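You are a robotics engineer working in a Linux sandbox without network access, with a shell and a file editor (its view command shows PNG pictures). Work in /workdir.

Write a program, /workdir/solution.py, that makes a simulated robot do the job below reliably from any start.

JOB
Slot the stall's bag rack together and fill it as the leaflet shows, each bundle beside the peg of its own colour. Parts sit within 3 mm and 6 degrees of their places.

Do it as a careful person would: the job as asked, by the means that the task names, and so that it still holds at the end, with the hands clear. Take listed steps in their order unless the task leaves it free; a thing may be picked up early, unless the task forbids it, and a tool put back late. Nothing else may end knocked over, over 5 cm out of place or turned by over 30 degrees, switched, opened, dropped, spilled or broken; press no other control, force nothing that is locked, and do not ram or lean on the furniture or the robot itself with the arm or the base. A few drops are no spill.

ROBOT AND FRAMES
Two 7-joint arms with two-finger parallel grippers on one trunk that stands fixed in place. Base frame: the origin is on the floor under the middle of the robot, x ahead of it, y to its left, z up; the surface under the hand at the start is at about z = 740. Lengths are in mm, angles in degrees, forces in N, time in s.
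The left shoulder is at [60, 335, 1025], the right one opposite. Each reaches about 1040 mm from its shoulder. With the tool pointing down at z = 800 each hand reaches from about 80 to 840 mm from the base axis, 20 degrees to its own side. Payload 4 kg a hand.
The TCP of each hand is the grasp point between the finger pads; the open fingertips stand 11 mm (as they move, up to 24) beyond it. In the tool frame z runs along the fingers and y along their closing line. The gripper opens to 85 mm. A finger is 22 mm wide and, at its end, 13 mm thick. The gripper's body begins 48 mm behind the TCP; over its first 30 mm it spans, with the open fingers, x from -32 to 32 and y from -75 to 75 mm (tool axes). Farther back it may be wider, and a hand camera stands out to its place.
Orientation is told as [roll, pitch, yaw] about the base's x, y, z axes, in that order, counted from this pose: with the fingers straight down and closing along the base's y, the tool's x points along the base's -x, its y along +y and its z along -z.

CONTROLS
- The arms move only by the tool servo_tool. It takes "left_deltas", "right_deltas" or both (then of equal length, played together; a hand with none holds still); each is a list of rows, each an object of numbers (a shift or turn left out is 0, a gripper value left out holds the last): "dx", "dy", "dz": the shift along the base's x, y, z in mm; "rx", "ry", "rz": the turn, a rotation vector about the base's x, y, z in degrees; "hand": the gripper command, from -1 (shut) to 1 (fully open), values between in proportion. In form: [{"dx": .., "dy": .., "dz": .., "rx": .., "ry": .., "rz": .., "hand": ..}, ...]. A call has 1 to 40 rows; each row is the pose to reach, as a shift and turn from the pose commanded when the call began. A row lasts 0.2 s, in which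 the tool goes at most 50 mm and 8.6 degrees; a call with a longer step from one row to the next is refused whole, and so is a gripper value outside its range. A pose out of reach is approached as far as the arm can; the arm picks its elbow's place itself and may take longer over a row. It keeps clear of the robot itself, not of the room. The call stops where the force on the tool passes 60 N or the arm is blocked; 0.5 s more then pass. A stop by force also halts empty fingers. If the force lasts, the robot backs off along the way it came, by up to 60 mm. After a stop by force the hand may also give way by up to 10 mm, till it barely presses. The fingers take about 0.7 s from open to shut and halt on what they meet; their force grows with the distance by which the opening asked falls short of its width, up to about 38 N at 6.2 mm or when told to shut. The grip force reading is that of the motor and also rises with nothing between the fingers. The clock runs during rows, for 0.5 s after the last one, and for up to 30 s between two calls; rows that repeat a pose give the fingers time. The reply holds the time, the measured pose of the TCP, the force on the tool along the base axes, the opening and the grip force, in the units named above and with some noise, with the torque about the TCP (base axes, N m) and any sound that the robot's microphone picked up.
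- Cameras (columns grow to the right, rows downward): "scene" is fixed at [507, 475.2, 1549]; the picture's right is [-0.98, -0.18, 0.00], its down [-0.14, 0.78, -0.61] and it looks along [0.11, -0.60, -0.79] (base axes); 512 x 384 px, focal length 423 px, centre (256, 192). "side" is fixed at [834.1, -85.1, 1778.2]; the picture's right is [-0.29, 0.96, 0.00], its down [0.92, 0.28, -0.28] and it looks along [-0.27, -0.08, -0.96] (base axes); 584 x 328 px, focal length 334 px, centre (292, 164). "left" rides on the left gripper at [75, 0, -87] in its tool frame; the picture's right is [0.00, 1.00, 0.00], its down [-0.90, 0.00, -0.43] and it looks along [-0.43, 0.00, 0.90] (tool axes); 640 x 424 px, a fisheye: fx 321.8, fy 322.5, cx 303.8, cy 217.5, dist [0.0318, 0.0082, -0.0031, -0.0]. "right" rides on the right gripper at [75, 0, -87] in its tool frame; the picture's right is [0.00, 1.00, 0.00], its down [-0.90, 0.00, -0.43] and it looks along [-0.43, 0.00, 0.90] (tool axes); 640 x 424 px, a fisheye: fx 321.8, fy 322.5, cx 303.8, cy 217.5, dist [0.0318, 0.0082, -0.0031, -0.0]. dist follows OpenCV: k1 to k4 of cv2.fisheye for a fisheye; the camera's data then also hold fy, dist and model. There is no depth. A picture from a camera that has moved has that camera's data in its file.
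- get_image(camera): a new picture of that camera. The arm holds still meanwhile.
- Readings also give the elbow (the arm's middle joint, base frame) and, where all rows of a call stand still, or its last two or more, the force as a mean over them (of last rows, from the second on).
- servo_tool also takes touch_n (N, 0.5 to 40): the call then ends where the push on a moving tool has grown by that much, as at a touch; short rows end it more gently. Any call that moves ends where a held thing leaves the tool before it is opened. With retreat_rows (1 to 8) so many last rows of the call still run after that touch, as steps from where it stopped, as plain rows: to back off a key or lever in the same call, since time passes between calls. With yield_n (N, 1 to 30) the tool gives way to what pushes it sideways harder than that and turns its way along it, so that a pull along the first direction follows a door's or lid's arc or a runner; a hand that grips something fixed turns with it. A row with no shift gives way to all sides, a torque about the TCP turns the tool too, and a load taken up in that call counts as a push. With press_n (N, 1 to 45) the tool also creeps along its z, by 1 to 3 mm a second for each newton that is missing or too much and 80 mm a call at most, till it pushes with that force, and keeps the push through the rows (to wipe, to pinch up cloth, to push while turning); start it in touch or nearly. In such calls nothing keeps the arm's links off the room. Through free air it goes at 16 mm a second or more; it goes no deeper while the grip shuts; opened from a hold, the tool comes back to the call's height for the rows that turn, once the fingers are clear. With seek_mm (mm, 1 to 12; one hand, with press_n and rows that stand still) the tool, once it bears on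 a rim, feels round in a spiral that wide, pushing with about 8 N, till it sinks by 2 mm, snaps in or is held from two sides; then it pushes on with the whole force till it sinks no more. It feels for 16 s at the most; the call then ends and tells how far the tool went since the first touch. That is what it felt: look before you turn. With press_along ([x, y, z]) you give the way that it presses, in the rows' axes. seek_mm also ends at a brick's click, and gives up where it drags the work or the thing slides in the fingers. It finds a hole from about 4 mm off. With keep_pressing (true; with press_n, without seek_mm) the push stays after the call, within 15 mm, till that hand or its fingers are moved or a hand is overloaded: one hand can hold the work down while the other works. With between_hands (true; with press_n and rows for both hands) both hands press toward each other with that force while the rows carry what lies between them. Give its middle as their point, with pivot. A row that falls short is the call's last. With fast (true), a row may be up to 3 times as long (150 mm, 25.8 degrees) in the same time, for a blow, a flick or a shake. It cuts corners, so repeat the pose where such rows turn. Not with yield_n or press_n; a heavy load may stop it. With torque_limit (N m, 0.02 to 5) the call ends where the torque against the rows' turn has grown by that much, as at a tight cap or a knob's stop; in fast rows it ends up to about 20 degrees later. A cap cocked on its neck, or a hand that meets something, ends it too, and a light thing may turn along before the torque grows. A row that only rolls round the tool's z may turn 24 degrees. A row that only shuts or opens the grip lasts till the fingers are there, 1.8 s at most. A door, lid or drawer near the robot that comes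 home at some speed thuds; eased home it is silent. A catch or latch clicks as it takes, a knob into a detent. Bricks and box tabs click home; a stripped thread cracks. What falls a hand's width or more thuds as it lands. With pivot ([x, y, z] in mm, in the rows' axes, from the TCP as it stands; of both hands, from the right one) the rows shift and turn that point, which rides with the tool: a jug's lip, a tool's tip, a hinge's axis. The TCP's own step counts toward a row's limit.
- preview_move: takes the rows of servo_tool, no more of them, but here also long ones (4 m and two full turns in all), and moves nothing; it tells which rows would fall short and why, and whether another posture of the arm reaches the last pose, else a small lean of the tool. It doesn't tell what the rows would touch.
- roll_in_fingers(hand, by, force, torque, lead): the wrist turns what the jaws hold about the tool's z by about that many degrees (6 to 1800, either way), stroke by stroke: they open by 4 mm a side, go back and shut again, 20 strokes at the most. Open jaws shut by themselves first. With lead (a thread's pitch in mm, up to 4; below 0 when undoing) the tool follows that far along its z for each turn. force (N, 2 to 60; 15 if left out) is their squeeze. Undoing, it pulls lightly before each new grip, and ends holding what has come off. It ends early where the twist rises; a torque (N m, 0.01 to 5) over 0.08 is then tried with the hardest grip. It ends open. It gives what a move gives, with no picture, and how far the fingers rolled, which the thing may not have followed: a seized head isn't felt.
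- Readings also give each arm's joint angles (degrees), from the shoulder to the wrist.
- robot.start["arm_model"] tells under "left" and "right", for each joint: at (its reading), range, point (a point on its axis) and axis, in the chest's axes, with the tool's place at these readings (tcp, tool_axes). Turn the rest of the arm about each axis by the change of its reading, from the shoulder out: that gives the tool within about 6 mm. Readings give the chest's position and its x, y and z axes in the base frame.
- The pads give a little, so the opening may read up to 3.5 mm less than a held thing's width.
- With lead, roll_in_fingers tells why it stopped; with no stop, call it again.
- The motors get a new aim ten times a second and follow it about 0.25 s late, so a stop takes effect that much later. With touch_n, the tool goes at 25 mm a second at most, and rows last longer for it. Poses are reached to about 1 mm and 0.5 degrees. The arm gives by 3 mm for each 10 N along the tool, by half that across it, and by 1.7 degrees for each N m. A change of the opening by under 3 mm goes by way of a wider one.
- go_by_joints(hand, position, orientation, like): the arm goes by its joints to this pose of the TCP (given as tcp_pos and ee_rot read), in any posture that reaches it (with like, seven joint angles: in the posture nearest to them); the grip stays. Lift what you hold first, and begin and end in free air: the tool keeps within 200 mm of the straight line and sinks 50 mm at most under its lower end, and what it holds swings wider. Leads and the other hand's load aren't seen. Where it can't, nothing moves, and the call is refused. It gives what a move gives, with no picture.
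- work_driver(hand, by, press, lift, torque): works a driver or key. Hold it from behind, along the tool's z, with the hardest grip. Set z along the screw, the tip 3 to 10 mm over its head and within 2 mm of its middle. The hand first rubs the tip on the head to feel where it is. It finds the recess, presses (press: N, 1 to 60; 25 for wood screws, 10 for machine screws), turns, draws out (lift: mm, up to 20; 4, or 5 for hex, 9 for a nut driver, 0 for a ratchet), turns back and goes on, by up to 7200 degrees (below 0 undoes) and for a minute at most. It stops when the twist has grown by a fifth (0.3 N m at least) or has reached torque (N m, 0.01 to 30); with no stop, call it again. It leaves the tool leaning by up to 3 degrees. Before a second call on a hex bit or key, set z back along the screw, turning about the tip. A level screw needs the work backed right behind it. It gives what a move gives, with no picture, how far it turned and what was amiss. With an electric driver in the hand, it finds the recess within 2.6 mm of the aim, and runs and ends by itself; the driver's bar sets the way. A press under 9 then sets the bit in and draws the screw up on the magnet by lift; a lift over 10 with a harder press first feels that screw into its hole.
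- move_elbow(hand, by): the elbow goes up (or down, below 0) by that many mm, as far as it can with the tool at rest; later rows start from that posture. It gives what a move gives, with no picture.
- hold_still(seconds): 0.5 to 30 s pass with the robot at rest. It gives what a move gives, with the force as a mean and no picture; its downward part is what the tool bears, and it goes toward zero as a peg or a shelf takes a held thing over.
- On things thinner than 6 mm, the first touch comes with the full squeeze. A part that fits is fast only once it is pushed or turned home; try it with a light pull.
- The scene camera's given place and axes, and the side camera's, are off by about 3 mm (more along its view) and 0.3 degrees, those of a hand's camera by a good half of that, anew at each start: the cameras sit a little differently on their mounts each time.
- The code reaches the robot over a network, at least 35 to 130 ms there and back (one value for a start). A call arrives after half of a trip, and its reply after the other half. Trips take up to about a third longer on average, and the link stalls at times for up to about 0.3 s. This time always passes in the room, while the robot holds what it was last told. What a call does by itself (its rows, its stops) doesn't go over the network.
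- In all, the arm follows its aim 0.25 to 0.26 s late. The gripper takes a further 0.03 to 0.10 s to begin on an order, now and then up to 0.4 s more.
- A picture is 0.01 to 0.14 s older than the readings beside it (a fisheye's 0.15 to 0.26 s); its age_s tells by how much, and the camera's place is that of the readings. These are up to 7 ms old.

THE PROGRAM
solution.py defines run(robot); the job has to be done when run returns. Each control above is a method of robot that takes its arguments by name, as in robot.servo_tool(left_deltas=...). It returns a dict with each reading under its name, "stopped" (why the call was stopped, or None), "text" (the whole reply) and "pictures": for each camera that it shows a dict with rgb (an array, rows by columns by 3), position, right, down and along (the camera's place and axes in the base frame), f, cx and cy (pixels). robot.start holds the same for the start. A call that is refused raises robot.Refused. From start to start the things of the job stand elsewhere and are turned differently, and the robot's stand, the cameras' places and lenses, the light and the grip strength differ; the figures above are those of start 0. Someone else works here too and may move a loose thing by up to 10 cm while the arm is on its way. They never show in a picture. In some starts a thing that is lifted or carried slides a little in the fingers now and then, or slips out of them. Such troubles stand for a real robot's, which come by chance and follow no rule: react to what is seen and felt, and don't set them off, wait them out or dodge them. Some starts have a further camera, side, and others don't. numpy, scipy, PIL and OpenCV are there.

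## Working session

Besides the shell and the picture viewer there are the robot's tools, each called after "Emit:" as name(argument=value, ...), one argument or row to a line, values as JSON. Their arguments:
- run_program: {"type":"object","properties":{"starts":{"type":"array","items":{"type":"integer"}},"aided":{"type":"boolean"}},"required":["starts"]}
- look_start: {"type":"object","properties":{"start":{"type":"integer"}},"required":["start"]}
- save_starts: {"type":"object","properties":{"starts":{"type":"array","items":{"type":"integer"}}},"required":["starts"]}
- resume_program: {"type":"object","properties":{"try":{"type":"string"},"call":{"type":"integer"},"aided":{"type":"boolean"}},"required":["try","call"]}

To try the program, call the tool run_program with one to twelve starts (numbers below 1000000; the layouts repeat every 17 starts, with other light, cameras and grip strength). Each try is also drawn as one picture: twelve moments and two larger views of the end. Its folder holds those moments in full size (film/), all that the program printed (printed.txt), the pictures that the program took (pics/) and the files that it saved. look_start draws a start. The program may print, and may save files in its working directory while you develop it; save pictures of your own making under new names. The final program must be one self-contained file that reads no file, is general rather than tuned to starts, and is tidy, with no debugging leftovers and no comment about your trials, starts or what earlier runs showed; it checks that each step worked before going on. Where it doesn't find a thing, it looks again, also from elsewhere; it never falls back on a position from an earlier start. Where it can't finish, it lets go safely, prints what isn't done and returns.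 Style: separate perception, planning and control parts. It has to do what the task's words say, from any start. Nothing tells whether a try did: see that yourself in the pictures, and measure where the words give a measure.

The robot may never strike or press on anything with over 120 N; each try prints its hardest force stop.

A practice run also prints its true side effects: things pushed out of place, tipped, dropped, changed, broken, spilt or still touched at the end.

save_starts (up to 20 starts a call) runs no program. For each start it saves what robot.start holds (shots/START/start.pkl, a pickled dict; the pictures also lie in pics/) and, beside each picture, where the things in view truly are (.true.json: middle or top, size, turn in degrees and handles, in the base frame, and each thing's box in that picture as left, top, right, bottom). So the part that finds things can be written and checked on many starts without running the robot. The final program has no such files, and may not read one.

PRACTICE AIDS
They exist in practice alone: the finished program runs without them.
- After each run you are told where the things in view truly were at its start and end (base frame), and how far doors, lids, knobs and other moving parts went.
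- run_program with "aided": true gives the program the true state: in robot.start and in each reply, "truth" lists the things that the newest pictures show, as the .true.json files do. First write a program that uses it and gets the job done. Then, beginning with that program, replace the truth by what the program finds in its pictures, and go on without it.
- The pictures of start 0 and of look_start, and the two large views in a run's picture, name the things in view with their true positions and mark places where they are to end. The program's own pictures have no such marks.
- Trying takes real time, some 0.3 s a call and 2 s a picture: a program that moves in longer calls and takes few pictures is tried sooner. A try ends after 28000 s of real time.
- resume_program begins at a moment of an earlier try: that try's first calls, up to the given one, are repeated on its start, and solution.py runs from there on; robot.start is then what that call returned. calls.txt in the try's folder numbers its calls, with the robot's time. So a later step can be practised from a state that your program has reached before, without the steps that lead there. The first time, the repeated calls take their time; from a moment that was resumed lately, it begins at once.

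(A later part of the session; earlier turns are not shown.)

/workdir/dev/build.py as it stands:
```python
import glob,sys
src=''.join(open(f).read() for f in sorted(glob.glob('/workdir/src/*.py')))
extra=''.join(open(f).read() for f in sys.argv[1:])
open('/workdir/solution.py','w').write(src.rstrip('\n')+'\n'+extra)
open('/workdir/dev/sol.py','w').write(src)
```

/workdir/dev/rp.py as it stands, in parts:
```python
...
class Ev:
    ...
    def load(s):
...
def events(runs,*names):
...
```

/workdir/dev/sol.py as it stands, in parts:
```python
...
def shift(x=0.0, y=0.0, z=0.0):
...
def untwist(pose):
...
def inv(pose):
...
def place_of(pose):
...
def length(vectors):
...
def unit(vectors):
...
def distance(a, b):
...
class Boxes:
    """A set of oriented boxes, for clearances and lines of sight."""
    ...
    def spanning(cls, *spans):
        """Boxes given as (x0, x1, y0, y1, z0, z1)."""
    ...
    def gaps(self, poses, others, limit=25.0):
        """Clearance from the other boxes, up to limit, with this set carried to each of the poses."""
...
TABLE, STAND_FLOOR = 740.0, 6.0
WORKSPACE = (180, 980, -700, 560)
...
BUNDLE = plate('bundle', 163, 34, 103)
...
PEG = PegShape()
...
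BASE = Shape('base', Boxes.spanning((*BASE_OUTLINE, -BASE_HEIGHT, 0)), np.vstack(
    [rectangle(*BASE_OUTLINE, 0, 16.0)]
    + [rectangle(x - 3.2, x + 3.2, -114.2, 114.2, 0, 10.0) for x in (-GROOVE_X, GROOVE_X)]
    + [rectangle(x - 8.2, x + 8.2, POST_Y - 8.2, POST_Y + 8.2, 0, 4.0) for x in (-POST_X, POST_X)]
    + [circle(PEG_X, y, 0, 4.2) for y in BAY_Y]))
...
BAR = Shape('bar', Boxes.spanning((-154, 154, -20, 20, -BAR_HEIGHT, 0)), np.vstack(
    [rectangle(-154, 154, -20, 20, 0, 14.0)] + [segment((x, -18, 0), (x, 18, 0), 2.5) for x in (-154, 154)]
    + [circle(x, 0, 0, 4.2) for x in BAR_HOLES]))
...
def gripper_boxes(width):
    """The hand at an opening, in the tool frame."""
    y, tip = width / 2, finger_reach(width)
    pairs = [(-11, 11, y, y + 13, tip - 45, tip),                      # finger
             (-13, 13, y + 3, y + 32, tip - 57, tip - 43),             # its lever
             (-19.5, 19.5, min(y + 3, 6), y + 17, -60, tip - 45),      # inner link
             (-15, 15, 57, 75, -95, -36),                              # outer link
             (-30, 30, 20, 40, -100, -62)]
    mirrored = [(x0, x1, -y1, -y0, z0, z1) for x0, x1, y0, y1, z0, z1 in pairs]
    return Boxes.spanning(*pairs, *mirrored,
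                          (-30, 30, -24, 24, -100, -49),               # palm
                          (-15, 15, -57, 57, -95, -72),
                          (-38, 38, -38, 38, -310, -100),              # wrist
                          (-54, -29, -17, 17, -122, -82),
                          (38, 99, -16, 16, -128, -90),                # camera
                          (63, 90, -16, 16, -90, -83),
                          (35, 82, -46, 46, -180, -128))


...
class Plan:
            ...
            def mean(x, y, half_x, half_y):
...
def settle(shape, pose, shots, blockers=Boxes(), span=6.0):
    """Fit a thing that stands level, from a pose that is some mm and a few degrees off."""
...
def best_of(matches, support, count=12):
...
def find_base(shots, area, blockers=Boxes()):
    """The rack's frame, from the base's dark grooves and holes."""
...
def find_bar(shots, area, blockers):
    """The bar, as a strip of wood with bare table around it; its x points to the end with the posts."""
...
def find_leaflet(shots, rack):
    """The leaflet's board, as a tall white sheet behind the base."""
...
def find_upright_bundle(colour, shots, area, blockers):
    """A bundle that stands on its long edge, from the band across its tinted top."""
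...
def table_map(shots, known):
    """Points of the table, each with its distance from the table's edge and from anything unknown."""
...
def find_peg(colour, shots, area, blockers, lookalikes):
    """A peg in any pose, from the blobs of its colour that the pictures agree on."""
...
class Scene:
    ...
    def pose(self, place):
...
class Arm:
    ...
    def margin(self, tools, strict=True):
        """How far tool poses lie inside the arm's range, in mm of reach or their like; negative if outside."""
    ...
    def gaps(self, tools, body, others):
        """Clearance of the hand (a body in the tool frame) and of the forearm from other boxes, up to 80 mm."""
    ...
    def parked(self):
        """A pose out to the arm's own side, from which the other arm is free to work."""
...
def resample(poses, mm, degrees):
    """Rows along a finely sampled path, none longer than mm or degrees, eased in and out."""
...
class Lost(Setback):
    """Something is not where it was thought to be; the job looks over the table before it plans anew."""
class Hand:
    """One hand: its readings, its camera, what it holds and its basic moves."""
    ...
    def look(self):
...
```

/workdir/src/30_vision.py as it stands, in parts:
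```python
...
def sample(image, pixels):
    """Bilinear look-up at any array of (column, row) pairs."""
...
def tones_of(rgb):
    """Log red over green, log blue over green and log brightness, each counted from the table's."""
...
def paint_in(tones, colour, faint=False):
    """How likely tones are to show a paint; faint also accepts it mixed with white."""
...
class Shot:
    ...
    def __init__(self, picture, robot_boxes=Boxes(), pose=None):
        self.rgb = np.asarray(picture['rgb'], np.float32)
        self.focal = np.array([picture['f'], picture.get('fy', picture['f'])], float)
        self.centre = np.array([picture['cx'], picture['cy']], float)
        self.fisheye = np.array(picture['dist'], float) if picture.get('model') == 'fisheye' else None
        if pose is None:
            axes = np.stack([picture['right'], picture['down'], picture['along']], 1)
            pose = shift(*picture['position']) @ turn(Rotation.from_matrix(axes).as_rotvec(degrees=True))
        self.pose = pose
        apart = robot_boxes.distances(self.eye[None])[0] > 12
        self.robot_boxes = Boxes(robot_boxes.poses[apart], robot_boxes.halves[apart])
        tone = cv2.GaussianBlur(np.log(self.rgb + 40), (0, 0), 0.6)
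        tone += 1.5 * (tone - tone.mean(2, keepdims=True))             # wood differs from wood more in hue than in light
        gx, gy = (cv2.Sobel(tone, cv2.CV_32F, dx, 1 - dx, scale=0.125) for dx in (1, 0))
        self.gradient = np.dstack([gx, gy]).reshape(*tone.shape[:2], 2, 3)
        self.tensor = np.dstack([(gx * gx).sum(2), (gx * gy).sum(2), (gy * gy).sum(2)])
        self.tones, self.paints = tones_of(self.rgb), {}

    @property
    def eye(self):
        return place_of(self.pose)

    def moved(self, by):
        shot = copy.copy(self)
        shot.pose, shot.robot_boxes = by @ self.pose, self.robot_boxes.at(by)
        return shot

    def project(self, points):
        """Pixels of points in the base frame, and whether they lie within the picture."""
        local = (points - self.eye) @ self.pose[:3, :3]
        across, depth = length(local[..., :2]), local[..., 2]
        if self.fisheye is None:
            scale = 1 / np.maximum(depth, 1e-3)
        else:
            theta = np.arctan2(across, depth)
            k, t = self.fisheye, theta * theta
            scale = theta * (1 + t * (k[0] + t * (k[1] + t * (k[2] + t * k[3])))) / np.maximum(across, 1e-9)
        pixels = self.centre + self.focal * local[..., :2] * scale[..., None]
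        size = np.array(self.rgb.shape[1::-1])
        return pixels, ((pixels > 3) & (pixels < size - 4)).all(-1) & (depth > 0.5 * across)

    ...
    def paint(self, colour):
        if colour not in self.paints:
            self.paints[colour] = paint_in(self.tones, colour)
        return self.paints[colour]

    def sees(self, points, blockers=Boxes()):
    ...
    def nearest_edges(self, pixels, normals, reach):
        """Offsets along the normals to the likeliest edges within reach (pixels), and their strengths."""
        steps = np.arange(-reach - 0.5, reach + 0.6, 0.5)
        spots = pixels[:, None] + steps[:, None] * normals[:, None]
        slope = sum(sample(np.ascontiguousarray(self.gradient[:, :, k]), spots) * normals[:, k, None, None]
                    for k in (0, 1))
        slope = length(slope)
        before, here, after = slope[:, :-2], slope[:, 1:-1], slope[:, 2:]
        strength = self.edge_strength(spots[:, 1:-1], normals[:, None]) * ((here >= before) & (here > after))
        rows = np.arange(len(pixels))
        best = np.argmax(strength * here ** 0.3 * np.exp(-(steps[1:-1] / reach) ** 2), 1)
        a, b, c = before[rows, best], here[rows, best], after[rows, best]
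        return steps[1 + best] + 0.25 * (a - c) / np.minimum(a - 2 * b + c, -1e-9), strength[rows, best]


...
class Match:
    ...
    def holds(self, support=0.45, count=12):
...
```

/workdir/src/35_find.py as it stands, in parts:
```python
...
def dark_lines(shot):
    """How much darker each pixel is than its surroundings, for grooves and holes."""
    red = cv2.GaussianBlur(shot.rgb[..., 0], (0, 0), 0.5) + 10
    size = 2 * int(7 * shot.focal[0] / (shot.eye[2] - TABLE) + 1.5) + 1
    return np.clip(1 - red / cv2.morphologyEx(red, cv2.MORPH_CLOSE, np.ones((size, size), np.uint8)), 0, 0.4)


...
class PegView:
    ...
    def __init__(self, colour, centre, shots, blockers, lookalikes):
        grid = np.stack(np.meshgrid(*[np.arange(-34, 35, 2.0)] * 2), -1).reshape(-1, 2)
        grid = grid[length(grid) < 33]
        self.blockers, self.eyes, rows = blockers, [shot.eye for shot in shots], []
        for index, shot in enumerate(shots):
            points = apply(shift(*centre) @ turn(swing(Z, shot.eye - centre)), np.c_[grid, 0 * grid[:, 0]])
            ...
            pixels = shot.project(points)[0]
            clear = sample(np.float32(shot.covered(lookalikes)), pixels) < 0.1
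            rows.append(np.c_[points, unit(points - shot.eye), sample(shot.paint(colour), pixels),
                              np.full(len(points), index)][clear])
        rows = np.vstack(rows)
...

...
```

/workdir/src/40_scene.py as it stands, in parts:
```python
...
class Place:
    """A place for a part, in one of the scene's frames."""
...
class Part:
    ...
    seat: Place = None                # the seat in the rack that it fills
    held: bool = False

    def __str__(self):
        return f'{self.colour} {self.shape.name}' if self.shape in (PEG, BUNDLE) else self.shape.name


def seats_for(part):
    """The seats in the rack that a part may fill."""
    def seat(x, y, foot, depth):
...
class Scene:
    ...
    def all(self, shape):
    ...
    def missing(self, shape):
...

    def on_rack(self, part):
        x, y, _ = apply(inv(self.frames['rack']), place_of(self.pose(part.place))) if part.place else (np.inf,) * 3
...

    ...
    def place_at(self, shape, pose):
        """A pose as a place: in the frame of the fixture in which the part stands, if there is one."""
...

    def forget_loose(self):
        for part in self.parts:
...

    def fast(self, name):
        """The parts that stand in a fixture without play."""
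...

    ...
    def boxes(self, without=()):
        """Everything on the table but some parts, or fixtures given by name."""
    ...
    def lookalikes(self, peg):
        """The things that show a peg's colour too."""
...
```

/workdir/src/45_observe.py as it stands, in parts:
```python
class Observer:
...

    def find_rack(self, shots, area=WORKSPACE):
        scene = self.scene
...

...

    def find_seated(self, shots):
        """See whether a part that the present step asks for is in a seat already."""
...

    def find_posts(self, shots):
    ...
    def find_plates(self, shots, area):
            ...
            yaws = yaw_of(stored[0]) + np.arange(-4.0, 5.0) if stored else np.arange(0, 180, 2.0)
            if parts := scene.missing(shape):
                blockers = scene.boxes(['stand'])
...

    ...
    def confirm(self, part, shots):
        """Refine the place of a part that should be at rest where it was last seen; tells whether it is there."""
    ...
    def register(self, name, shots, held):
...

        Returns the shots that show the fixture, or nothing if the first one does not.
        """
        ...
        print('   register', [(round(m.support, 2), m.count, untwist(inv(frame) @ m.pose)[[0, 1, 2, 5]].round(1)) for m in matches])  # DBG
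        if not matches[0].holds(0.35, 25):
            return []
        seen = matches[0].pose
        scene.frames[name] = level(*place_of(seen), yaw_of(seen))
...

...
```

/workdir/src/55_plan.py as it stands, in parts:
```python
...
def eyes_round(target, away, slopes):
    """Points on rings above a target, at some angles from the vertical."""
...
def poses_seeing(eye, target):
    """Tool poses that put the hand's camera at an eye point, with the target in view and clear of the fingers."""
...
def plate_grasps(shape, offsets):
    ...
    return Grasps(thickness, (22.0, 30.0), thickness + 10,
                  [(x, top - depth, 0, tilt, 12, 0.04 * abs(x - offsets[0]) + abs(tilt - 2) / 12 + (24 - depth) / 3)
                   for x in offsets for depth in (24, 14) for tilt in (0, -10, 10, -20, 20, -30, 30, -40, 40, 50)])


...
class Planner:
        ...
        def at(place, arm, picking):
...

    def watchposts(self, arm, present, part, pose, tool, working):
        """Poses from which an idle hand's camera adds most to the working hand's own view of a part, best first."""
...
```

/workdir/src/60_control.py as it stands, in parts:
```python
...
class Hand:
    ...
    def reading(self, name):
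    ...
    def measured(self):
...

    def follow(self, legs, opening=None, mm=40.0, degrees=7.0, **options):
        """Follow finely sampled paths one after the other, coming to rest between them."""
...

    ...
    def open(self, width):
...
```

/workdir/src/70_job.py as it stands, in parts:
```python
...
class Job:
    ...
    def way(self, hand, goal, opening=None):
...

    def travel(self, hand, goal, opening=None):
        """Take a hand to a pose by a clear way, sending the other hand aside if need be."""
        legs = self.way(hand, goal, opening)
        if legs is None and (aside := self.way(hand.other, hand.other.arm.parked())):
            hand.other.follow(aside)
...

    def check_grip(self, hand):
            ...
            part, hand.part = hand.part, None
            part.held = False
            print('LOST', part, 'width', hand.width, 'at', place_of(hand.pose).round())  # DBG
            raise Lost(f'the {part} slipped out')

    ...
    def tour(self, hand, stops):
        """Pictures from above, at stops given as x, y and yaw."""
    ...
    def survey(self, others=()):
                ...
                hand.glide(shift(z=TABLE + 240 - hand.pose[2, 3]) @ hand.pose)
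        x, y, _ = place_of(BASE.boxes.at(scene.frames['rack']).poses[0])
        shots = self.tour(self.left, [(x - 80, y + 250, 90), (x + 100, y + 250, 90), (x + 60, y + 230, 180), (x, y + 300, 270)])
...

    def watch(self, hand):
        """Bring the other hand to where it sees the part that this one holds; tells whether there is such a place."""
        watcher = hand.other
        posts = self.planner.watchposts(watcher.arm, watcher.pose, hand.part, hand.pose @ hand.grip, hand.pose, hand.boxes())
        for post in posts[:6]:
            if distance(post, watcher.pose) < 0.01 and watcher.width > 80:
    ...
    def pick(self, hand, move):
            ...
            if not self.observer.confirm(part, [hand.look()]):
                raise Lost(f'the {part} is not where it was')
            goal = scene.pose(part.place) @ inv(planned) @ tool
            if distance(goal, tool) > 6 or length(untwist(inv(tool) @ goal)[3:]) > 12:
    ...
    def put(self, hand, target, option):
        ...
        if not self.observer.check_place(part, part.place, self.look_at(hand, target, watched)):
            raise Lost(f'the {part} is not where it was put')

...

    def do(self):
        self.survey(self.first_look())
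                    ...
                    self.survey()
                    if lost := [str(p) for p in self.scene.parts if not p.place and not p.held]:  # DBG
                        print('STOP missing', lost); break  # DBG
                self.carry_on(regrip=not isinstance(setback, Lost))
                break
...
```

```bash
cd /workdir/dev; export OMP_NUM_THREADS=1; cat s3.py | head -20; python3 s3.py 010_start13 right 415 421 post | cut -c1-230; python3 s3.py 010_start3 left 77 83 wall | cut -c1-230;  python3 s3.py 011_start31 left 206 212 side | cut -c1-230; python3 s3.py 010_start5 left 66 72 side | cut -c1-230; python3 s3.py 010_start2 right 27 32 side | cut -c1-230;  python3 s3.py 010_start3 left 961 966 sign | cut -c1-230
```

```text
from rp import *
run,s,a,b=sys.argv[1],sys.argv[2],int(sys.argv[3]),int(sys.argv[4]); name=sys.argv[5] if len(sys.argv)>5 else ''
log=rawlog(run)
for j in range(a,b+1):
    n,k,rep=log[j]
    if n!='servo_tool': continue
    T=pose_of(rep,s); ts=sorted(tr(log,j,name),key=lambda t:length(t['centre']-place_of(T)))[:3]
    rows=k.get(s+'_deltas')
    print(j,len(rows or []),rows and fmt([rows[-1][a] for a in ('dx','dy','dz')]),rows and round((rows[-1].get('hand',-2)+1)*42.5),fmt(place_of(T)),fmt(rep[s+'_ee_rot']),'w',rep[s+'_width'],rep[s+'_grip_force'],rep[s+'_wrist_force'],[(t['name'][-4:],*map(int,t['centre']),t['tilt']) for t in ts],(rep['stopped'] or '')[30:70])
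415 3 [0.1 -0.7 -3.0] -42 [623.0 -220.0 924.4] [-0.1 -0.1 89.5] w 35.6 0.0 [-0.4, -1.3, -0.1] [('post', 623, -220, 816, 0), ('post', 424, -130, 818, 0)] 
416 12 [-0.0 0.0 -42.2] -42 [621.9 -220.1 882.2] [-0.1 -0.1 89.5] w 35.6 0.0 [0.8, -0.4, -0.7] [('post', 623, -220, 816, 0), ('post', 424, -130, 818, 0)] 
417 2 [0.0 0.0 0.0] 0 [621.9 -220.0 882.4] [-0.1 -0.1 89.5] w 15.9 36.1 [-0.2, -0.6, -0.1] [('post', 623, -220, 816, 0), ('post', 424, -130, 818, 0)] 
418 8 [-0.0 0.0 24.0] -42 [622.5 -219.8 907.3] [-0.2 -0.2 89.5] w 15.9 35.8 [0.1, 1.0, 0.2] [('post', 622, -221, 821, 0), ('post', 424, -130, 818, 0)] 
419 24 [-148.9 158.5 90.0] -42 [472.7 -62.0 996.1] [0.2 0.2 -134.8] w 15.9 35.8 [0.0, -0.7, -0.4] [('post', 475, -60, 910, 0), ('post', 424, -130, 818, 0)] 
420 12 [-49.5 53.0 -47.5] -42 [422.8 -7.5 947.4] [0.0 0.0 -89.9] w 15.9 35.5 [0.1, -0.4, 0.1] [('post', 423, -6, 862, 0), ('post', 424, -130, 818, 0)] 
421 0 None None [422.8 -7.6 947.5] [-0.1 0.0 -89.9] w 15.9 35.8 [0.1, -0.3, -0.6] [('post', 423, -6, 862, 0), ('post', 424, -130, 818, 0)] 
77 3 [0.8 -0.2 -3.0] -42 [491.9 302.8 878.9] [0.3 0.1 89.9] w 29.7 0.0 [0.5, -0.4, 1.0] [('wall', 490, 325, 778, 0), ('wall', 530, 325, 778, 0), ('wall', 450, 325, 778, 0)] 
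78 18 [-0.2 0.2 -71.7] -42 [490.6 304.0 805.8] [0.3 0.1 89.9] w 29.7 0.0 [-0.7, 1.0, 0.1] [('wall', 490, 325, 778, 0), ('wall', 530, 325, 778, 0), ('wall', 450, 325, 778, 0)] 
79 2 [0.0 0.0 0.0] 0 [490.7 304.0 806.0] [0.3 0.1 89.9] w 5.9 40.2 [0.4, -0.6, -0.2] [('wall', 490, 325, 778, 0), ('wall', 530, 325, 778, 0), ('wall', 450, 325, 778, 0)] 
80 8 [-0.0 0.0 24.0] -42 [490.5 303.4 830.4] [0.4 0.2 90.0] w 5.9 40.1 [-0.4, -0.3, 0.6] [('wall', 490, 322, 783, 0), ('wall', 530, 325, 778, 0), ('wall', 450, 325, 778, 0)] 
81 24 [100.4 -168.2 92.2] -42 [591.0 134.4 924.4] [-0.1 -0.2 -131.6] w 5.9 40.0 [-0.5, -0.3, -0.7] [('wall', 579, 122, 877, 1), ('wall', 570, 325, 778, 0), ('wall', 530, 325, 778, 0)] 
82 8 [27.0 -45.0 4.4] -42 [619.3 90.3 928.4] [0.0 0.2 -94.2] w 5.9 40.2 [-0.9, -0.7, -0.4] [('wall', 617, 73, 880, 0), ('wall', 570, 325, 778, 0), ('wall', 530, 325, 778, 0)] 
83 0 None None [619.2 90.2 928.2] [0.0 0.2 -94.2] w 5.9 40.2 [-0.5, 0.0, -0.4] [('wall', 617, 73, 880, 0), ('wall', 570, 325, 778, 0), ('wall', 530, 325, 778, 0)] 
206 3 [-0.2 0.9 -3.0] -42 [560.8 200.2 833.2] [-1.5 0.0 89.7] w 30.1 0.0 [-1.0, -1.6, -0.4] [('side', 560, 225, 780, 0), ('side', 600, 225, 780, 0)] 
207 10 [-0.0 -0.0 -31.8] -42 [560.8 200.8 800.9] [-1.5 -0.1 89.8] w 30.1 0.0 [-0.2, -0.5, 0.2] [('side', 560, 225, 780, 0), ('side', 600, 225, 780, 0)] 
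208 2 [0.0 0.0 0.0] 0 [562.2 199.7 807.3] [-1.3 0.1 89.9] w 8.3 43.0 [-0.6, 1.3, 11.5] [('side', 562, 225, 782, 3), ('side', 597, 225, 780, 8)] 
209 8 [-0.0 0.0 24.0] -42 [560.1 200.8 826.4] [-1.4 0.1 89.9] w 5.6 42.6 [-0.2, 0.3, 0.3] [('side', 561, 224, 780, 0), ('side', 601, 225, 780, 0)] 
210 0 None None [560.0 200.9 826.3] [-1.4 0.1 89.9] w 5.6 42.2 [-2.7, 0.4, 0.1] [('side', 561, 224, 780, 0), ('side', 601, 225, 780, 0)] 
211 21 [-66.8 -312.3 46.7] -42 [494.4 -109.3 872.2] [0.0 0.1 179.9] w 5.6 42.2 [0.4, 0.3, -0.8] [('side', 471, -111, 826, 1), ('side', 601, 225, 780, 0)] 
212 0 None None [494.5 -109.5 872.6] [0.0 0.1 179.9] w 5.6 42.4 [0.5, -1.1, -1.1] [('side', 471, -111, 827, 1), ('side', 601, 225, 780, 0)] 
66 10 [0.9 0.4 -34.2] -42 [439.9 122.7 846.1] [0.2 -2.7 179.5] w 5.9 20.7 [-0.2, 0.6, -0.7] [('side', 414, 123, 812, 0), ('side', 411, -55, 782, 0)] 
69 4 [-1.1 -0.4 -9.9] -42 [438.1 121.4 835.6] [0.3 -2.7 179.5] w 5.9 21.2 [-0.1, -1.2, -0.3] [('side', 412, 122, 782, 1), ('side', 411, -55, 782, 0)] 
70 14 [0.0 0.1 -31.9] -42 [438.3 121.4 835.6] [0.3 -2.7 179.5] w 5.9 21.5 [-0.1, -0.2, 0.4] [('side', 413, 122, 782, 1), ('side', 411, -55, 782, 0)] the force on the tool changed by as much
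71 3 [0.0 0.0 0.0] -42 [435.0 120.8 833.1] [0.1 -2.2 -179.4] w 5.9 21.4 [7.7, 0.6, 4.9] [('side', 409, 122, 782, 2), ('side', 409, -54, 782, 0)] 
72 3 [0.0 0.0 0.0] -42 [433.4 122.3 832.0] [0.3 -2.6 -180.0] w 5.9 21.5 [6.1, -0.9, 6.7] [('side', 408, 122, 782, 2), ('side', 409, -54, 782, 0)] 
27 3 [-0.2 0.7 -3.0] -42 [601.2 98.0 880.4] [0.8 -10.3 89.8] w 29.8 0.0 [0.0, -0.6, 0.0] [('side', 600, 125, 780, 0), ('side', 560, 125, 780, 0)] 
28 17 [-0.2 0.0 -68.5] -42 [599.3 98.6 810.9] [0.8 -10.2 89.9] w 29.8 0.0 [-0.2, 0.1, 0.3] [('side', 600, 125, 780, 0), ('side', 560, 125, 780, 0)] 
29 2 [0.0 0.0 0.0] 0 [599.5 98.7 811.2] [0.9 -10.3 89.9] w 5.8 37.8 [0.5, 0.4, -0.3] [('side', 600, 125, 780, 1), ('side', 560, 125, 780, 0)] 
30 8 [-0.0 -0.0 24.0] -42 [600.5 99.3 834.9] [0.9 -10.2 89.8] w 5.8 38.4 [0.1, 0.4, -0.6] [('side', 600, 125, 803, 1), ('side', 560, 125, 780, 0)] 
31 21 [-110.2 -300.8 41.7] -42 [490.9 -201.0 876.6] [0.1 -10.2 179.7] w 0.0 31.5 [0.0, -0.1, -0.3] [('side', 465, -202, 782, 0), ('side', 560, 125, 780, 0)] : the held thing left the tool; the comm
32 6 [-0.0 0.0 103.4] -42 [490.3 -201.7 980.2] [0.1 -10.1 179.7] w 0.0 32.5 [-1.2, 0.5, 0.3] [('side', 465, -202, 782, 0), ('side', 560, 125, 780, 0)] 
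961 3 [-1.0 -0.7 -3.0] -42 [595.3 320.0 881.1] [0.4 0.1 89.7] w 30.2 0.1 [-0.4, -1.1, 0.1] [('sign', 604, 320, 780, 14), ('post', 657, 125, 818, 0), ('post', 648, 5, 818, 0)] 
962 17 [0.0 0.1 -66.4] -42 [595.4 321.6 812.9] [0.4 0.1 89.7] w 30.2 0.0 [0.0, 0.5, 0.3] [('sign', 604, 320, 780, 14), ('post', 657, 125, 818, 0), ('post', 648, 5, 818, 0)] 
963 2 [0.0 0.0 0.0] 0 [604.3 322.1 815.2] [-2.0 0.3 89.9] w 4.3 38.3 [14.2, -0.6, 0.0] [('sign', 607, 320, 781, 4), ('post', 657, 125, 818, 0), ('post', 648, 5, 818, 0)] 
964 8 [0.0 -0.0 24.0] -42 [596.5 320.7 837.9] [0.3 0.1 89.7] w 4.0 38.0 [0.0, -0.1, -1.0] [('sign', 596, 319, 802, 0), ('post', 657, 125, 818, 0), ('post', 648, 5, 818, 0)] 
965 4 [-0.1 2.2 41.1] -42 [595.6 324.1 877.7] [0.0 0.3 89.7] w 0.0 34.1 [-0.8, -0.1, -0.6] [('sign', 632, 320, 767, 85), ('post', 657, 125, 818, 0), ('post', 648, 5, 818, 0)] 
966 6 [-0.0 0.0 101.6] -42 [595.6 324.1 878.1] [-0.1 0.3 89.7] w 0.0 34.3 [-0.7, -0.2, 1.5] [('sign', 631, 320, 764, 90), ('post', 657, 125, 818, 0), ('post', 648, 5, 818, 0)] the held thing left the tool; the comman
```

```bash
cd /workdir; cat > /tmp/ed.py <<'EOF'
import sys
def sub(f, a, b, n=1):
    p='/workdir/src/'+f; s=open(p).read()
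    assert s.count(a)>=1, (f, a)
    assert n!=1 or s.count(a)==1, ('many', f, a)
    open(p,'w').write(s.replace(a,b))
def between(f, a, b, new):
    """replace from the start of a up to (not including) b"""
    p='/workdir/src/'+f; s=open(p).read()
    i=s.index(a); j=s.index(b,i+1) if b else len(s)
    open(p,'w').write(s[:i]+new+s[j:])
EOF
cp /tmp/ed.py dev/ed.py; cd dev; cat > /tmp/e.py <<'EOF'
from ed import *
sub('20_shapes.py', """             (-19.5, 19.5, min""", """             (-13, 13, y + 25, y + 42, tip - 57, tip - 27),            # the lever's heel
             (-19.5, 19.5, min""")
sub('55_plan.py', """0.04 * abs(x - offsets[0]) + abs(tilt - 2) / 12 + (24 - depth) / 3)
                   for x in offsets for depth in (24, 14) for tilt""", """0.04 * abs(x - offsets[0]) + abs(tilt - 2) / 12 + (24 - depth) / 3)
                   for x in offsets for depth in (24, 14, 12, 9, 6) for tilt""")
# posture
sub('60_control.py', """    def follow(self""", """    @property
    def wound_up(self):
        \"\"\"Whether the shoulder is turned the other way round, where its first joint soon runs out of range.\"\"\"
        first, second = self.reading('joint angles')[:2]
        return abs(first) > 95 or second < -30

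    def unwind(self):
        \"\"\"Take the usual posture, with the tool back at its present pose.\"\"\"
        self.readings = self.other.readings = self.robot.go_by_joints(
            hand=self.side, position=self.reading('tcp_pos').tolist(), orientation=self.reading('ee_rot').tolist(),
            like=[-15, 15, 0, 95, 0, 70, 0])
        self.pose, self.averaged = self.measured(), 1
        print('   unwound', self.side, self.reading('joint angles'), self.readings['stopped'])  # DBG

    def follow(self""")
sub('70_job.py', """        legs = self.way(hand, goal, opening)
        if legs is None and (aside""", """        self.unwind(hand)
        legs = self.way(hand, goal, opening)
        if legs is None and (aside""")
sub('70_job.py', """    def travel(self""", """    def unwind(self, hand):
        if hand.wound_up and not hand.part and (aside := self.way(hand, hand.arm.parked())) and hand.follow(aside):
            hand.unwind()

    def travel(self""")
sub('70_job.py', """        watcher = hand.other
""", """        watcher = hand.other
        self.unwind(watcher)
""")
sub('45_observe.py', """        if not matches[0].holds(0.35, 25):
            return []
""", """        if matches[0].count < 25:
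            return shots
        if not matches[0].holds(0.35):
            return []
""")
sub('45_observe.py', """        Returns the shots that show the fixture, or nothing if the first one does not.""", """        Returns the shots that can be used, or nothing if the first one shows that the fixture is not in its place.""")
sub('30_vision.py', "self.rgb = np.asarray(picture['rgb'], np.float32)\n", "self.rgb = np.asarray(picture['rgb'], np.uint8)\n")
sub('30_vision.py', "np.log(self.rgb + 40)", "np.log(np.float32(self.rgb) + 40)")
sub('30_vision.py', "tones_of(self.rgb), {}", "tones_of(np.float32(self.rgb)), {}")
sub('35_find.py', "cv2.GaussianBlur(shot.rgb[..., 0], (0, 0), 0.5)", "cv2.GaussianBlur(np.float32(shot.rgb[..., 0]), (0, 0), 0.5)")
EOF
PYTHONPATH=. python3 /tmp/e.py; grep -n "rgb" ../src/*.py | grep -v "shape\[" ; cat dbg.py; cat f4.py
```

```text
../src/30_vision.py:14:def tones_of(rgb):
../src/30_vision.py:16:    logs = np.log(cv2.GaussianBlur(rgb, (0, 0), 0.7) + 8)
../src/30_vision.py:23:    tones[..., 2] += 0.2 * ramp(rgb.max(2), 245, 253)                  # clipped pixels are brighter than they read
../src/30_vision.py:46:        self.rgb = np.asarray(picture['rgb'], np.uint8)
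../src/30_vision.py:56:        tone = cv2.GaussianBlur(np.log(np.float32(self.rgb) + 40), (0, 0), 0.6)
../src/30_vision.py:61:        self.tones, self.paints = tones_of(np.float32(self.rgb)), {}
../src/35_find.py:66:    red = cv2.GaussianBlur(np.float32(shot.rgb[..., 0]), (0, 0), 0.5) + 10
import sys; sys.path.insert(0,'/workdir/dev')
from sol import *
import sol, pickle, json, glob, time
from vw import grid, save, load
np.set_printoptions(precision=2,suppress=True,linewidth=200)
def draw(shot,items,k=2,blockers=Boxes(),crop=None,gamma=1):
    im=cv2.resize((255*(shot.rgb/255)**gamma).astype(np.uint8),None,fx=k,fy=k,interpolation=cv2.INTER_CUBIC)
    for it in items:
        shape,pose=it[:2]; col=it[2] if len(it)>2 else (0,255,255)
        l=edges_in_sight(shape,pose,shot,blockers)
        if not len(l): continue
        p,n,_=shot.edge_normals(apply(pose,l[:,:3]),l[:,3:]@pose[:3,:3].T)
        for a,b in zip((p+.5)*k-.5,n):
            t=np.array([b[1],-b[0]])*1.5
            cv2.line(im,tuple(((a-t)*16).astype(int)),tuple(((a+t)*16).astype(int)),col,1,cv2.LINE_AA,4)
    if crop: im=im[int(crop[2]*k):int(crop[3]*k),int(crop[0]*k):int(crop[1]*k)]
    return im
def start(s): return pickle.load(open(f'/workdir/shots/{s}/start.pkl','rb'))
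def truth(s):
    T={}
    for f in sorted(glob.glob(f'/workdir/shots/{s}/pics/*.true.json')):
        for t in json.load(open(f))['things']: T[(t['name'],tuple(t['centre']))]=t
    return list(T.values())
from f3 import *
if __name__=='__main__':
  for s in map(int,sys.argv[1:]):
    sc,arms=scene_of(s); pl=Planner(sc,arms); t0=time.time(); out=[]; n=0
    nm=lambda m:(m.part.colour[0]+m.part.shape.name[0] if m.part.shape in (PEG,BUNDLE) else m.part.shape.name)+':'+desc(sc,m)
    while sc.due() and n<40:
        m=pl.next_move(); n+=1
        if m is None:
            p=sc.due()[0]; out.append('NONE '+str(p)); p.place=p.seat=sc.open_seats(p)[0]; continue
        final=any(distance(sc.pose(seat), sc.pose(m.target)) < 1 for seat in seats_for(m.part))
        if not final or m.cost>(24 if m.part.shape is BUNDLE else 12): out.append(nm(m)+(str(place_of(m.target.local)[:2].round()) if m.target.frame=='table' else ''))
        m.part.place=Place(m.target.frame,m.put.local,m.target.depth)
        if final: m.part.seat=m.part.place
    print('==',s,'n',n,'t',round(time.time()-t0),' | '.join(out))
```

```bash
cd /workdir/dev; cat > /tmp/e.py <<'EOF'
from ed import *
sub('40_scene.py', """    held: bool = False
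""", """    held: bool = False
    last: np.ndarray = None           # its pose when it was lost
""")
between('40_scene.py', "    def forget_loose", "    def fast", """    def lose(self, part, pose=None):
        part.last = self.pose(part.place) if pose is None else pose
        part.place, part.seat, part.held = None, None, False

    def stored(self, name):
        return [part for part in self.parts if part.place and part.place.frame == name]

    def forget(self, name):
        for part in self.stored(name):
            part.place = None
        del self.frames[name]

""")
between('45_observe.py', "    def find_rack", "    def find_seated", '''    def find_rack(self, shots):
        scene = self.scene
        match = None
        if 'rack' in scene.frames:
            model, blockers = scene.model('rack'), scene.boxes(['rack', *scene.fast('rack')])
            match = best_of([settle(model, scene.frames['rack'], shots, blockers, span) for span in (6.0, 16.0)], 0.6, 60)
        if match := match or find_base(shots, WORKSPACE):
            scene.frames['rack'] = match.pose
        return match is not None

    def recheck(self, shots):
        """See which of the loose things are still in their places."""
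        scene = self.scene
        if 'bar' in scene.frames:
            if match := best_of([settle(BAR, scene.frames['bar'], shots, scene.boxes(['bar']))], 0.3, 40):
                scene.frames['bar'] = match.pose
            else:
                scene.forget('bar')
        gone = [part for part in scene.parts if part.place and not part.seat and not self.confirm(part, shots)]
        if len(scene.stored('stand')) > 1 and all(part in gone for part in scene.stored('stand')):
            scene.forget('stand')
        for part in gone:
            if part.place:
                scene.lose(part)

    def find_missing(self, shots):
        """Look for all that has no place: the plates' stand is to the left of the rack and the bar to its right."""
        scene = self.scene
        x, y, _ = place_of(scene.middle())
        self.find_seated(shots)
        if 'leaflet' not in scene.frames and (match := find_leaflet(shots, scene.frames['rack'])):
            scene.frames['leaflet'] = match.pose
        for part in scene.missing(BUNDLE):
            if match := find_upright_bundle(part.colour, shots, WORKSPACE, scene.boxes()):
                part.place = scene.place_at(BUNDLE, match.pose)
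        if 'bar' not in scene.frames and (match := find_bar(shots, (x - 280, x + 400, y - 560, y - 100), scene.boxes())):
            scene.frames['bar'] = match.pose
        if 'bar' in scene.frames:
            self.find_posts(shots)
        self.find_plates(shots, (x - 280, x + 300, y + 100, y + 460))
        for part in scene.missing(PEG):
            if match := find_peg(part.colour, shots, WORKSPACE, scene.boxes(), scene.lookalikes(part)):
                part.place = scene.place_at(PEG, match.pose)

    def find_fallen(self, part, shots):
        pass

''')
sub('45_observe.py', "            if parts := scene.missing(shape):", "            if parts := [part for part in scene.missing(shape) if part.last is None]:")
sub('40_scene.py', "    def on_rack(self", """    def middle(self):
        return BASE.boxes.at(self.frames['rack']).poses[0]

    def on_rack(self""")
sub('70_job.py', """            part.held = False
            print('LOST'""", """            self.scene.lose(part, hand.pose @ hand.grip)
            print('LOST'""")
sub('70_job.py', """                raise Lost(f'the {part} is not where it was')
            goal""", """                scene.lose(part)
                raise Lost(f'the {part} is not where it was')
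            goal""")
sub('70_job.py', """            raise Lost(f'the {part} is not where it was put')""", """            scene.lose(part)
            raise Lost(f'the {part} is not where it was put')""")
between('70_job.py', "        x, y, _ = place_of(BASE.boxes", "    def watch", '''        x, y, _ = place_of(scene.middle())
        shots = self.tour(self.left, [(x - 80, y + 250, 90), (x + 100, y + 250, 90), (x + 60, y + 230, 180), (x, y + 300, 270)])
        shots += self.tour(self.right, [(x, y - 60, 90), (x - 130, y - 350, 90), (x, y - 350, 90), (x + 130, y - 350, 90),
                                        (x + 120, y - 300, 180), (x + 100, y - 230, 270), (x - 80, y - 230, 270)])
        self.observer.find_rack(shots)
        self.observer.recheck(shots)
        self.observer.find_missing(shots)
        print('missing', [str(part) for part in scene.parts if not part.place], list(scene.frames))  # DBG
        for part in scene.parts:
            if not part.place and not part.held and part.last is not None:
                self.observer.find_fallen(part, shots + self.circle(place_of(part.last)))
        scene.table = table_map([*others, *shots], scene.boxes())

    def circle(self, spot):
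        """Pictures of a place on the table from all round."""
        shots = []
        hands = [hand for hand in self.hands if not hand.part]
        for eyes in np.split(eyes_round(np.r_[spot[:2], TABLE + 50], 330, (30,)), 6):
            for hand, pose in self.planner.lookouts([(hand, hand.arm, hand.pose) for hand in hands], eyes, spot)[:4]:
                try:
                    self.travel(hand, pose, 85.0)
                except Setback:
                    continue
                shots.append(hand.look())
                break
        return shots

''')
sub('55_plan.py', "    def watchposts(self", '''    def lookouts(self, hands, eyes, spot):
        """Poses that see a spot from one of some eye points, best first, for hands given with their arms and poses."""
        obstacles = self.scene.obstacles() + Boxes.spanning((0, 1500, -1500, 1500, TABLE, TABLE + 150))
        target, found = np.r_[spot[:2], TABLE + 50], []
        for (hand, arm, present), eye in itertools.product(hands, eyes):
            poses = poses_seeing(eye, target)
            poses = poses[arm.margin(poses) > 15]
            poses = poses[gripper_boxes(85).gaps(poses, obstacles, 40.0) > 30]
            if len(poses):
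                effort = (length(place_of(poses - present)) / 1500 + length((poses - present)[:, :3, 0]) / 8
                          + np.maximum(60 - arm.margin(poses), 0) / 200 - arm.sign * spot[1] / 500
                          + length(eye - eyes.mean(0)) / 300)
                found.append((effort.min(), hand, poses[effort.argmin()]))
        return [(hand, pose) for _, hand, pose in sorted(found, key=lambda entry: entry[0])]

    def watchposts(self''')
sub('70_job.py', """                    if lost := [str(p) for p in self.scene.parts if not p.place and not p.held]:  # DBG
                        print('STOP missing', lost); break  # DBG
""", """                    self.debug_hook()  # DBG
""")
sub('70_job.py', "    def do(self):", """    def debug_hook(self):  # DBG
        if lost := [str(p) for p in self.scene.parts if not p.place and not p.held]:  # DBG
            raise RuntimeError(f'STOP missing {lost}')  # DBG

    def do(self):""")
EOF
PYTHONPATH=. python3 /tmp/e.py
cat > drop.py <<'EOF'


import os, random, resource
def _slot():
    try:
        os.makedirs('/tmp/slots', exist_ok=True)
        for i in range(100):
            try: os.mkdir(f'/tmp/slots/{i}'); return i
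            except FileExistsError: pass
    except Exception: pass
    return random.randrange(100)
DROP = dict(plan=None, done=0, armed=None)
_pick, _servo = Job.pick, Hand.servo
def pick(self, hand, move):
    DROP['armed'] = None
    _pick(self, hand, move)
    if DROP['plan'] is None:
        DROP['slot'] = _slot(); DROP['plan'] = list(PLANS[DROP['slot'] % len(PLANS)]); print('PLAN', DROP['slot'], DROP['plan'])
    part = move.part; n = sum(bool(p.seat) for p in self.scene.all(part.shape))
    for item in DROP['plan']:
        if item[0] == part.shape.name and n >= item[1] and move.target and any(distance(self.scene.pose(s), self.scene.pose(move.target)) < 1 for s in seats_for(part)):
            DROP['plan'].remove(item); DROP['armed'] = [hand, item[2]]; break
Job.pick = pick
_follow = Hand.follow
def servo(self, poses, opening=None, **options):
    a = DROP['armed']
    if a and a[0] is self and self.part and a[1] >= 1000:
        a[1] -= 1000
        if a[1] < len(poses):
            DROP['armed'] = None; k = a[1]; poses = poses[:k + 3]; start = self.pose; rows = []
            for j, pose in enumerate(poses):
                six = np.r_[place_of(pose) - place_of(start), untwist(pose @ inv(start))[3:]]
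                rows.append(dict(zip(('dx', 'dy', 'dz', 'rx', 'ry', 'rz'), np.round(six, 3).tolist())))
                if j >= k: rows[-1]['hand'] = float(min(1, (self.width + 8) / 42.5 - 1))
            self.readings = self.other.readings = self.robot.servo_tool(**{f'{self.side}_deltas': rows})
            self.pose = self.measured(); self.averaged = 1
            _servo(self, [self.pose] * 2, 0.0)
            print('DROPPED', self.part, 'row', k)
            return False
        a[1] += 1000 - len(poses)
    return _servo(self, poses, opening, **options)
def follow(self, legs, opening=None, mm=40.0, degrees=7.0, **options):
    a = DROP['armed']
    if a and a[0] is self and self.part and a[1] < 1000 and len(legs) == 3:
        n = 0; last = self.pose
        for leg in legs:
            if distance(last, leg[-1]) > 0.05: n += len(resample(np.array([last, *leg]), mm, degrees)) + 1; last = leg[-1]
        a[1] = 1000 + min(int(a[1] * n), n - 1)
    return _follow(self, legs, opening, mm, degrees, **options)
Hand.servo, Hand.follow = servo, follow
_run2 = run
def run(robot):
    _run2(robot)
    import builtins; builtins.print('rss', resource.getrusage(resource.RUSAGE_SELF).ru_maxrss // 1024)
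EOF
cat > plan1.py <<'EOF'
PLANS = [[('side', 0, .1), ('side', 1, .5), ('wall', 0, .3), ('wall', 0, .9)],
         [('wall', 0, .1), ('wall', 1, .5), ('wall', 2, .2), ('wall', 3, .95)],
         [('wall', 2, .7), ('wall', 3, .15), ('wall', 4, .35), ('post', 0, .2)],
         [('wall', 4, .95), ('post', 0, .1), ('post', 1, .6), ('sign', 0, .3), ('bundle', 0, .4)],
         [('post', 0, .5), ('post', 1, .95), ('sign', 0, .1), ('bundle', 0, .2), ('bundle', 1, .6)],
         [('sign', 0, .7), ('bundle', 0, .1), ('bundle', 1, .5), ('bundle', 2, .75), ('bundle', 3, .3)],
         [('bundle', 0, .95), ('bundle', 1, .2), ('bundle', 2, .4), ('bundle', 3, .6)]]
def debug_hook(self):
    for p in self.scene.parts:
        if not p.place and not p.held:
            print('GIVEN UP', p); p.place = p.seat = Place('table', shift(2000, 2000 + 200 * self.scene.parts.index(p), 800))
    if not DROP['plan'] and DROP['plan'] is not None: raise RuntimeError('STOP')
Job.debug_hook = debug_hook
Job.MOST_SETBACKS = 8
_fast = Scene.fast
Scene.fast = lambda self, name: [p for p in _fast(self, name) if p.seat.frame == 'rack']
EOF
cd ..; python3 dev/build.py dev/wrap.py dev/drop.py dev/plan1.py; cd dev; export OMP_NUM_THREADS=1; timeout 500 python3 f4.py 0 4 13; cat > k4.py <<'EOF'
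from rp import *
import resource
for ev in events(sys.argv[1],'find_missing'):
    t0=time.time(); sc,ob,args=ev.load(); shots=args[0]
    ob.find_missing(shots); print(ev.run,ev.i,[str(p) for p in sc.parts if not p.place and not p.held],[place_of(sc.pose(p.place)).round() for p in sc.all(BUNDLE) if p.place],round(time.time()-t0,1),resource.getrusage(0).ru_maxrss//1024)
EOF
python3 k4.py "011_start27 011_start33 011_start18"
```

```text
== 0 n 18 t 23 NONE red bundle
== 4 n 26 t 15 gp:r>rack c10 x-4 t-90 o32 d0 | gp:r>rack c13 x8 t45 o32 d0 | gp:r>bar c4 x0 t10 o32 d0 | rb:r>table c2 x-0 t-0 o68 d0[ 730. -410.] | ob:l>table c27 x22 t24 o68 d0[720. 470.] | pp:r>rack c9 x-4 t-90 o32 d0 | pp:r>rack c13 x8 t45 o32 d0 | pp:r>bar c4 x0 t10 o32 d0 | NONE red bundle
== 13 n 18 t 29 side:r>rack c20 x-24 t-20 o30 d0 | pp:r>rack c41 x-0 t-10 o26 d0 | NONE red bundle
011_start27 23 [] [array([ 501., -325.,  791.]), array([ 702., -334.,  792.]), array([ 422., -332.,  791.]), array([ 571., -347.,  792.])] 15.7 383
011_start27 284 [] [array([551., 459., 791.]), array([ 700., -334.,  791.]), array([ 422., -336.,  791.]), array([ 570., -348.,  791.])] 18.1 531
011_start33 23 [] [array([ 411., -379.,  791.]), array([ 681., -345.,  791.]), array([ 324., -408.,  792.]), array([ 479., -356.,  791.])] 16.4 550
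011_start33 50 [] [array([ 388., -439.,  791.]), array([ 681., -344.,  791.]), array([ 324., -406.,  791.]), array([ 478., -355.,  791.])] 15.7 553
011_start33 110 [] [array([ 388., -442.,  792.]), array([ 681., -346.,  791.]), array([ 324., -408.,  792.]), array([ 519., -412.,  792.])] 14.9 559
011_start33 314 [] [array([ 388., -443.,  792.]), array([ 680., -345.,  791.]), array([ 324., -409.,  792.]), array([ 519., -412.,  791.])] 17.0 559
011_start18 23 [] [array([ 549., -289.,  791.]), array([ 806., -259.,  791.]), array([ 473., -256.,  791.]), array([ 628., -331.,  791.])] 13.6 560
011_start18 115 [] [array([ 550., -289.,  791.]), array([ 868., -242.,  791.]), array([ 771., -379.,  791.]), array([ 629., -331.,  792.])] 14.5 570
011_start18 194 [] [array([ 549., -289.,  792.]), array([ 867., -242.,  791.]), array([ 771., -380.,  791.]), array([ 628., -330.,  792.])] 15.2 570
011_start18 253 [] [array([ 551., -289.,  791.]), array([ 869., -243.,  792.]), array([ 772., -380.,  792.]), array([ 630., -331.,  792.])] 14.4 570
011_start18 313 [] [array([ 549., -289.,  791.]), array([ 868., -242.,  791.]), array([ 770., -379.,  791.]), array([ 628., -331.,  791.])] 17.3 570
```

```bash
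cd /workdir/dev; cat > /tmp/e.py <<'EOF'
from ed import *
sub('20_shapes.py', "(-13, 13, y + 25, y + 42, tip - 57, tip - 27),", "(-13, 13, y + 25, y + 35, tip - 57, tip - 27),")
sub('30_vision.py', "        self.gradient = np.dstack([gx, gy]).reshape(*tone.shape[:2], 2, 3)\n", "        self.gradient = [np.int16(np.clip(g, -3, 3) * 1e4) for g in (gx, gy)]\n")
sub('30_vision.py', """        slope = sum(sample(np.ascontiguousarray(self.gradient[:, :, k]), spots) * normals[:, k, None, None]
                    for k in (0, 1))
        slope = length(slope)
""", """        slope = 1e-4 * length(sum(sample(self.gradient[k], spots) * normals[:, k, None, None] for k in (0, 1)))
""")
sub('30_vision.py', """        self.tones, self.paints = tones_of(np.float32(self.rgb)), {}""", """        self.tones = tones_of(np.float32(self.rgb))""")
sub('30_vision.py', """        if colour not in self.paints:
            self.paints[colour] = paint_in(self.tones, colour)
        return self.paints[colour]
""", """        return paint_in(self.tones, colour)
""")
sub('35_find.py', """            rows.append(np.c_[points, unit(points - shot.eye), sample(shot.paint(colour), pixels),""", """            rows.append(np.c_[points, unit(points - shot.eye), sample(shot.paint(colour), pixels),""")
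EOF
PYTHONPATH=. python3 /tmp/e.py; cd ..; python3 dev/build.py dev/wrap.py dev/drop.py dev/plan1.py; cd dev; export OMP_NUM_THREADS=1; (timeout 500 python3 f4.py 0 4 13 5 &) ; python3 k4.py "011_start27"; sleep 45; rm -rf /tmp/slots
```

```text
011_start27 23 [] [array([ 501., -325.,  791.]), array([ 702., -334.,  792.]), array([ 422., -332.,  791.]), array([ 571., -347.,  792.])] 14.6 304
011_start27 284 [] [array([551., 459., 791.]), array([ 700., -334.,  791.]), array([ 422., -336.,  791.]), array([ 570., -348.,  791.])] 15.8 404
== 0 n 18 t 8 
== 4 n 26 t 12 gp:r>rack c10 x-4 t-90 o32 d0 | gp:r>rack c13 x8 t45 o32 d0 | gp:r>bar c4 x0 t10 o32 d0 | rb:r>table c1 x-0 t-0 o46 d0[ 730. -410.] | ob:l>table c27 x22 t24 o68 d0[720. 470.] | pp:r>rack c9 x-4 t-90 o32 d0 | pp:r>rack c13 x8 t45 o32 d0 | pp:r>bar c4 x0 t10 o32 d0 | gb:r>rack c39 x-0 t-0 o68 d33
== 13 n 18 t 15 side:r>rack c18 x-24 t-20 o30 d0 | pp:r>rack c41 x-0 t-10 o26 d0
== 5 n 18 t 8 pb:r>rack c24 x20 t-0 o68 d33
```

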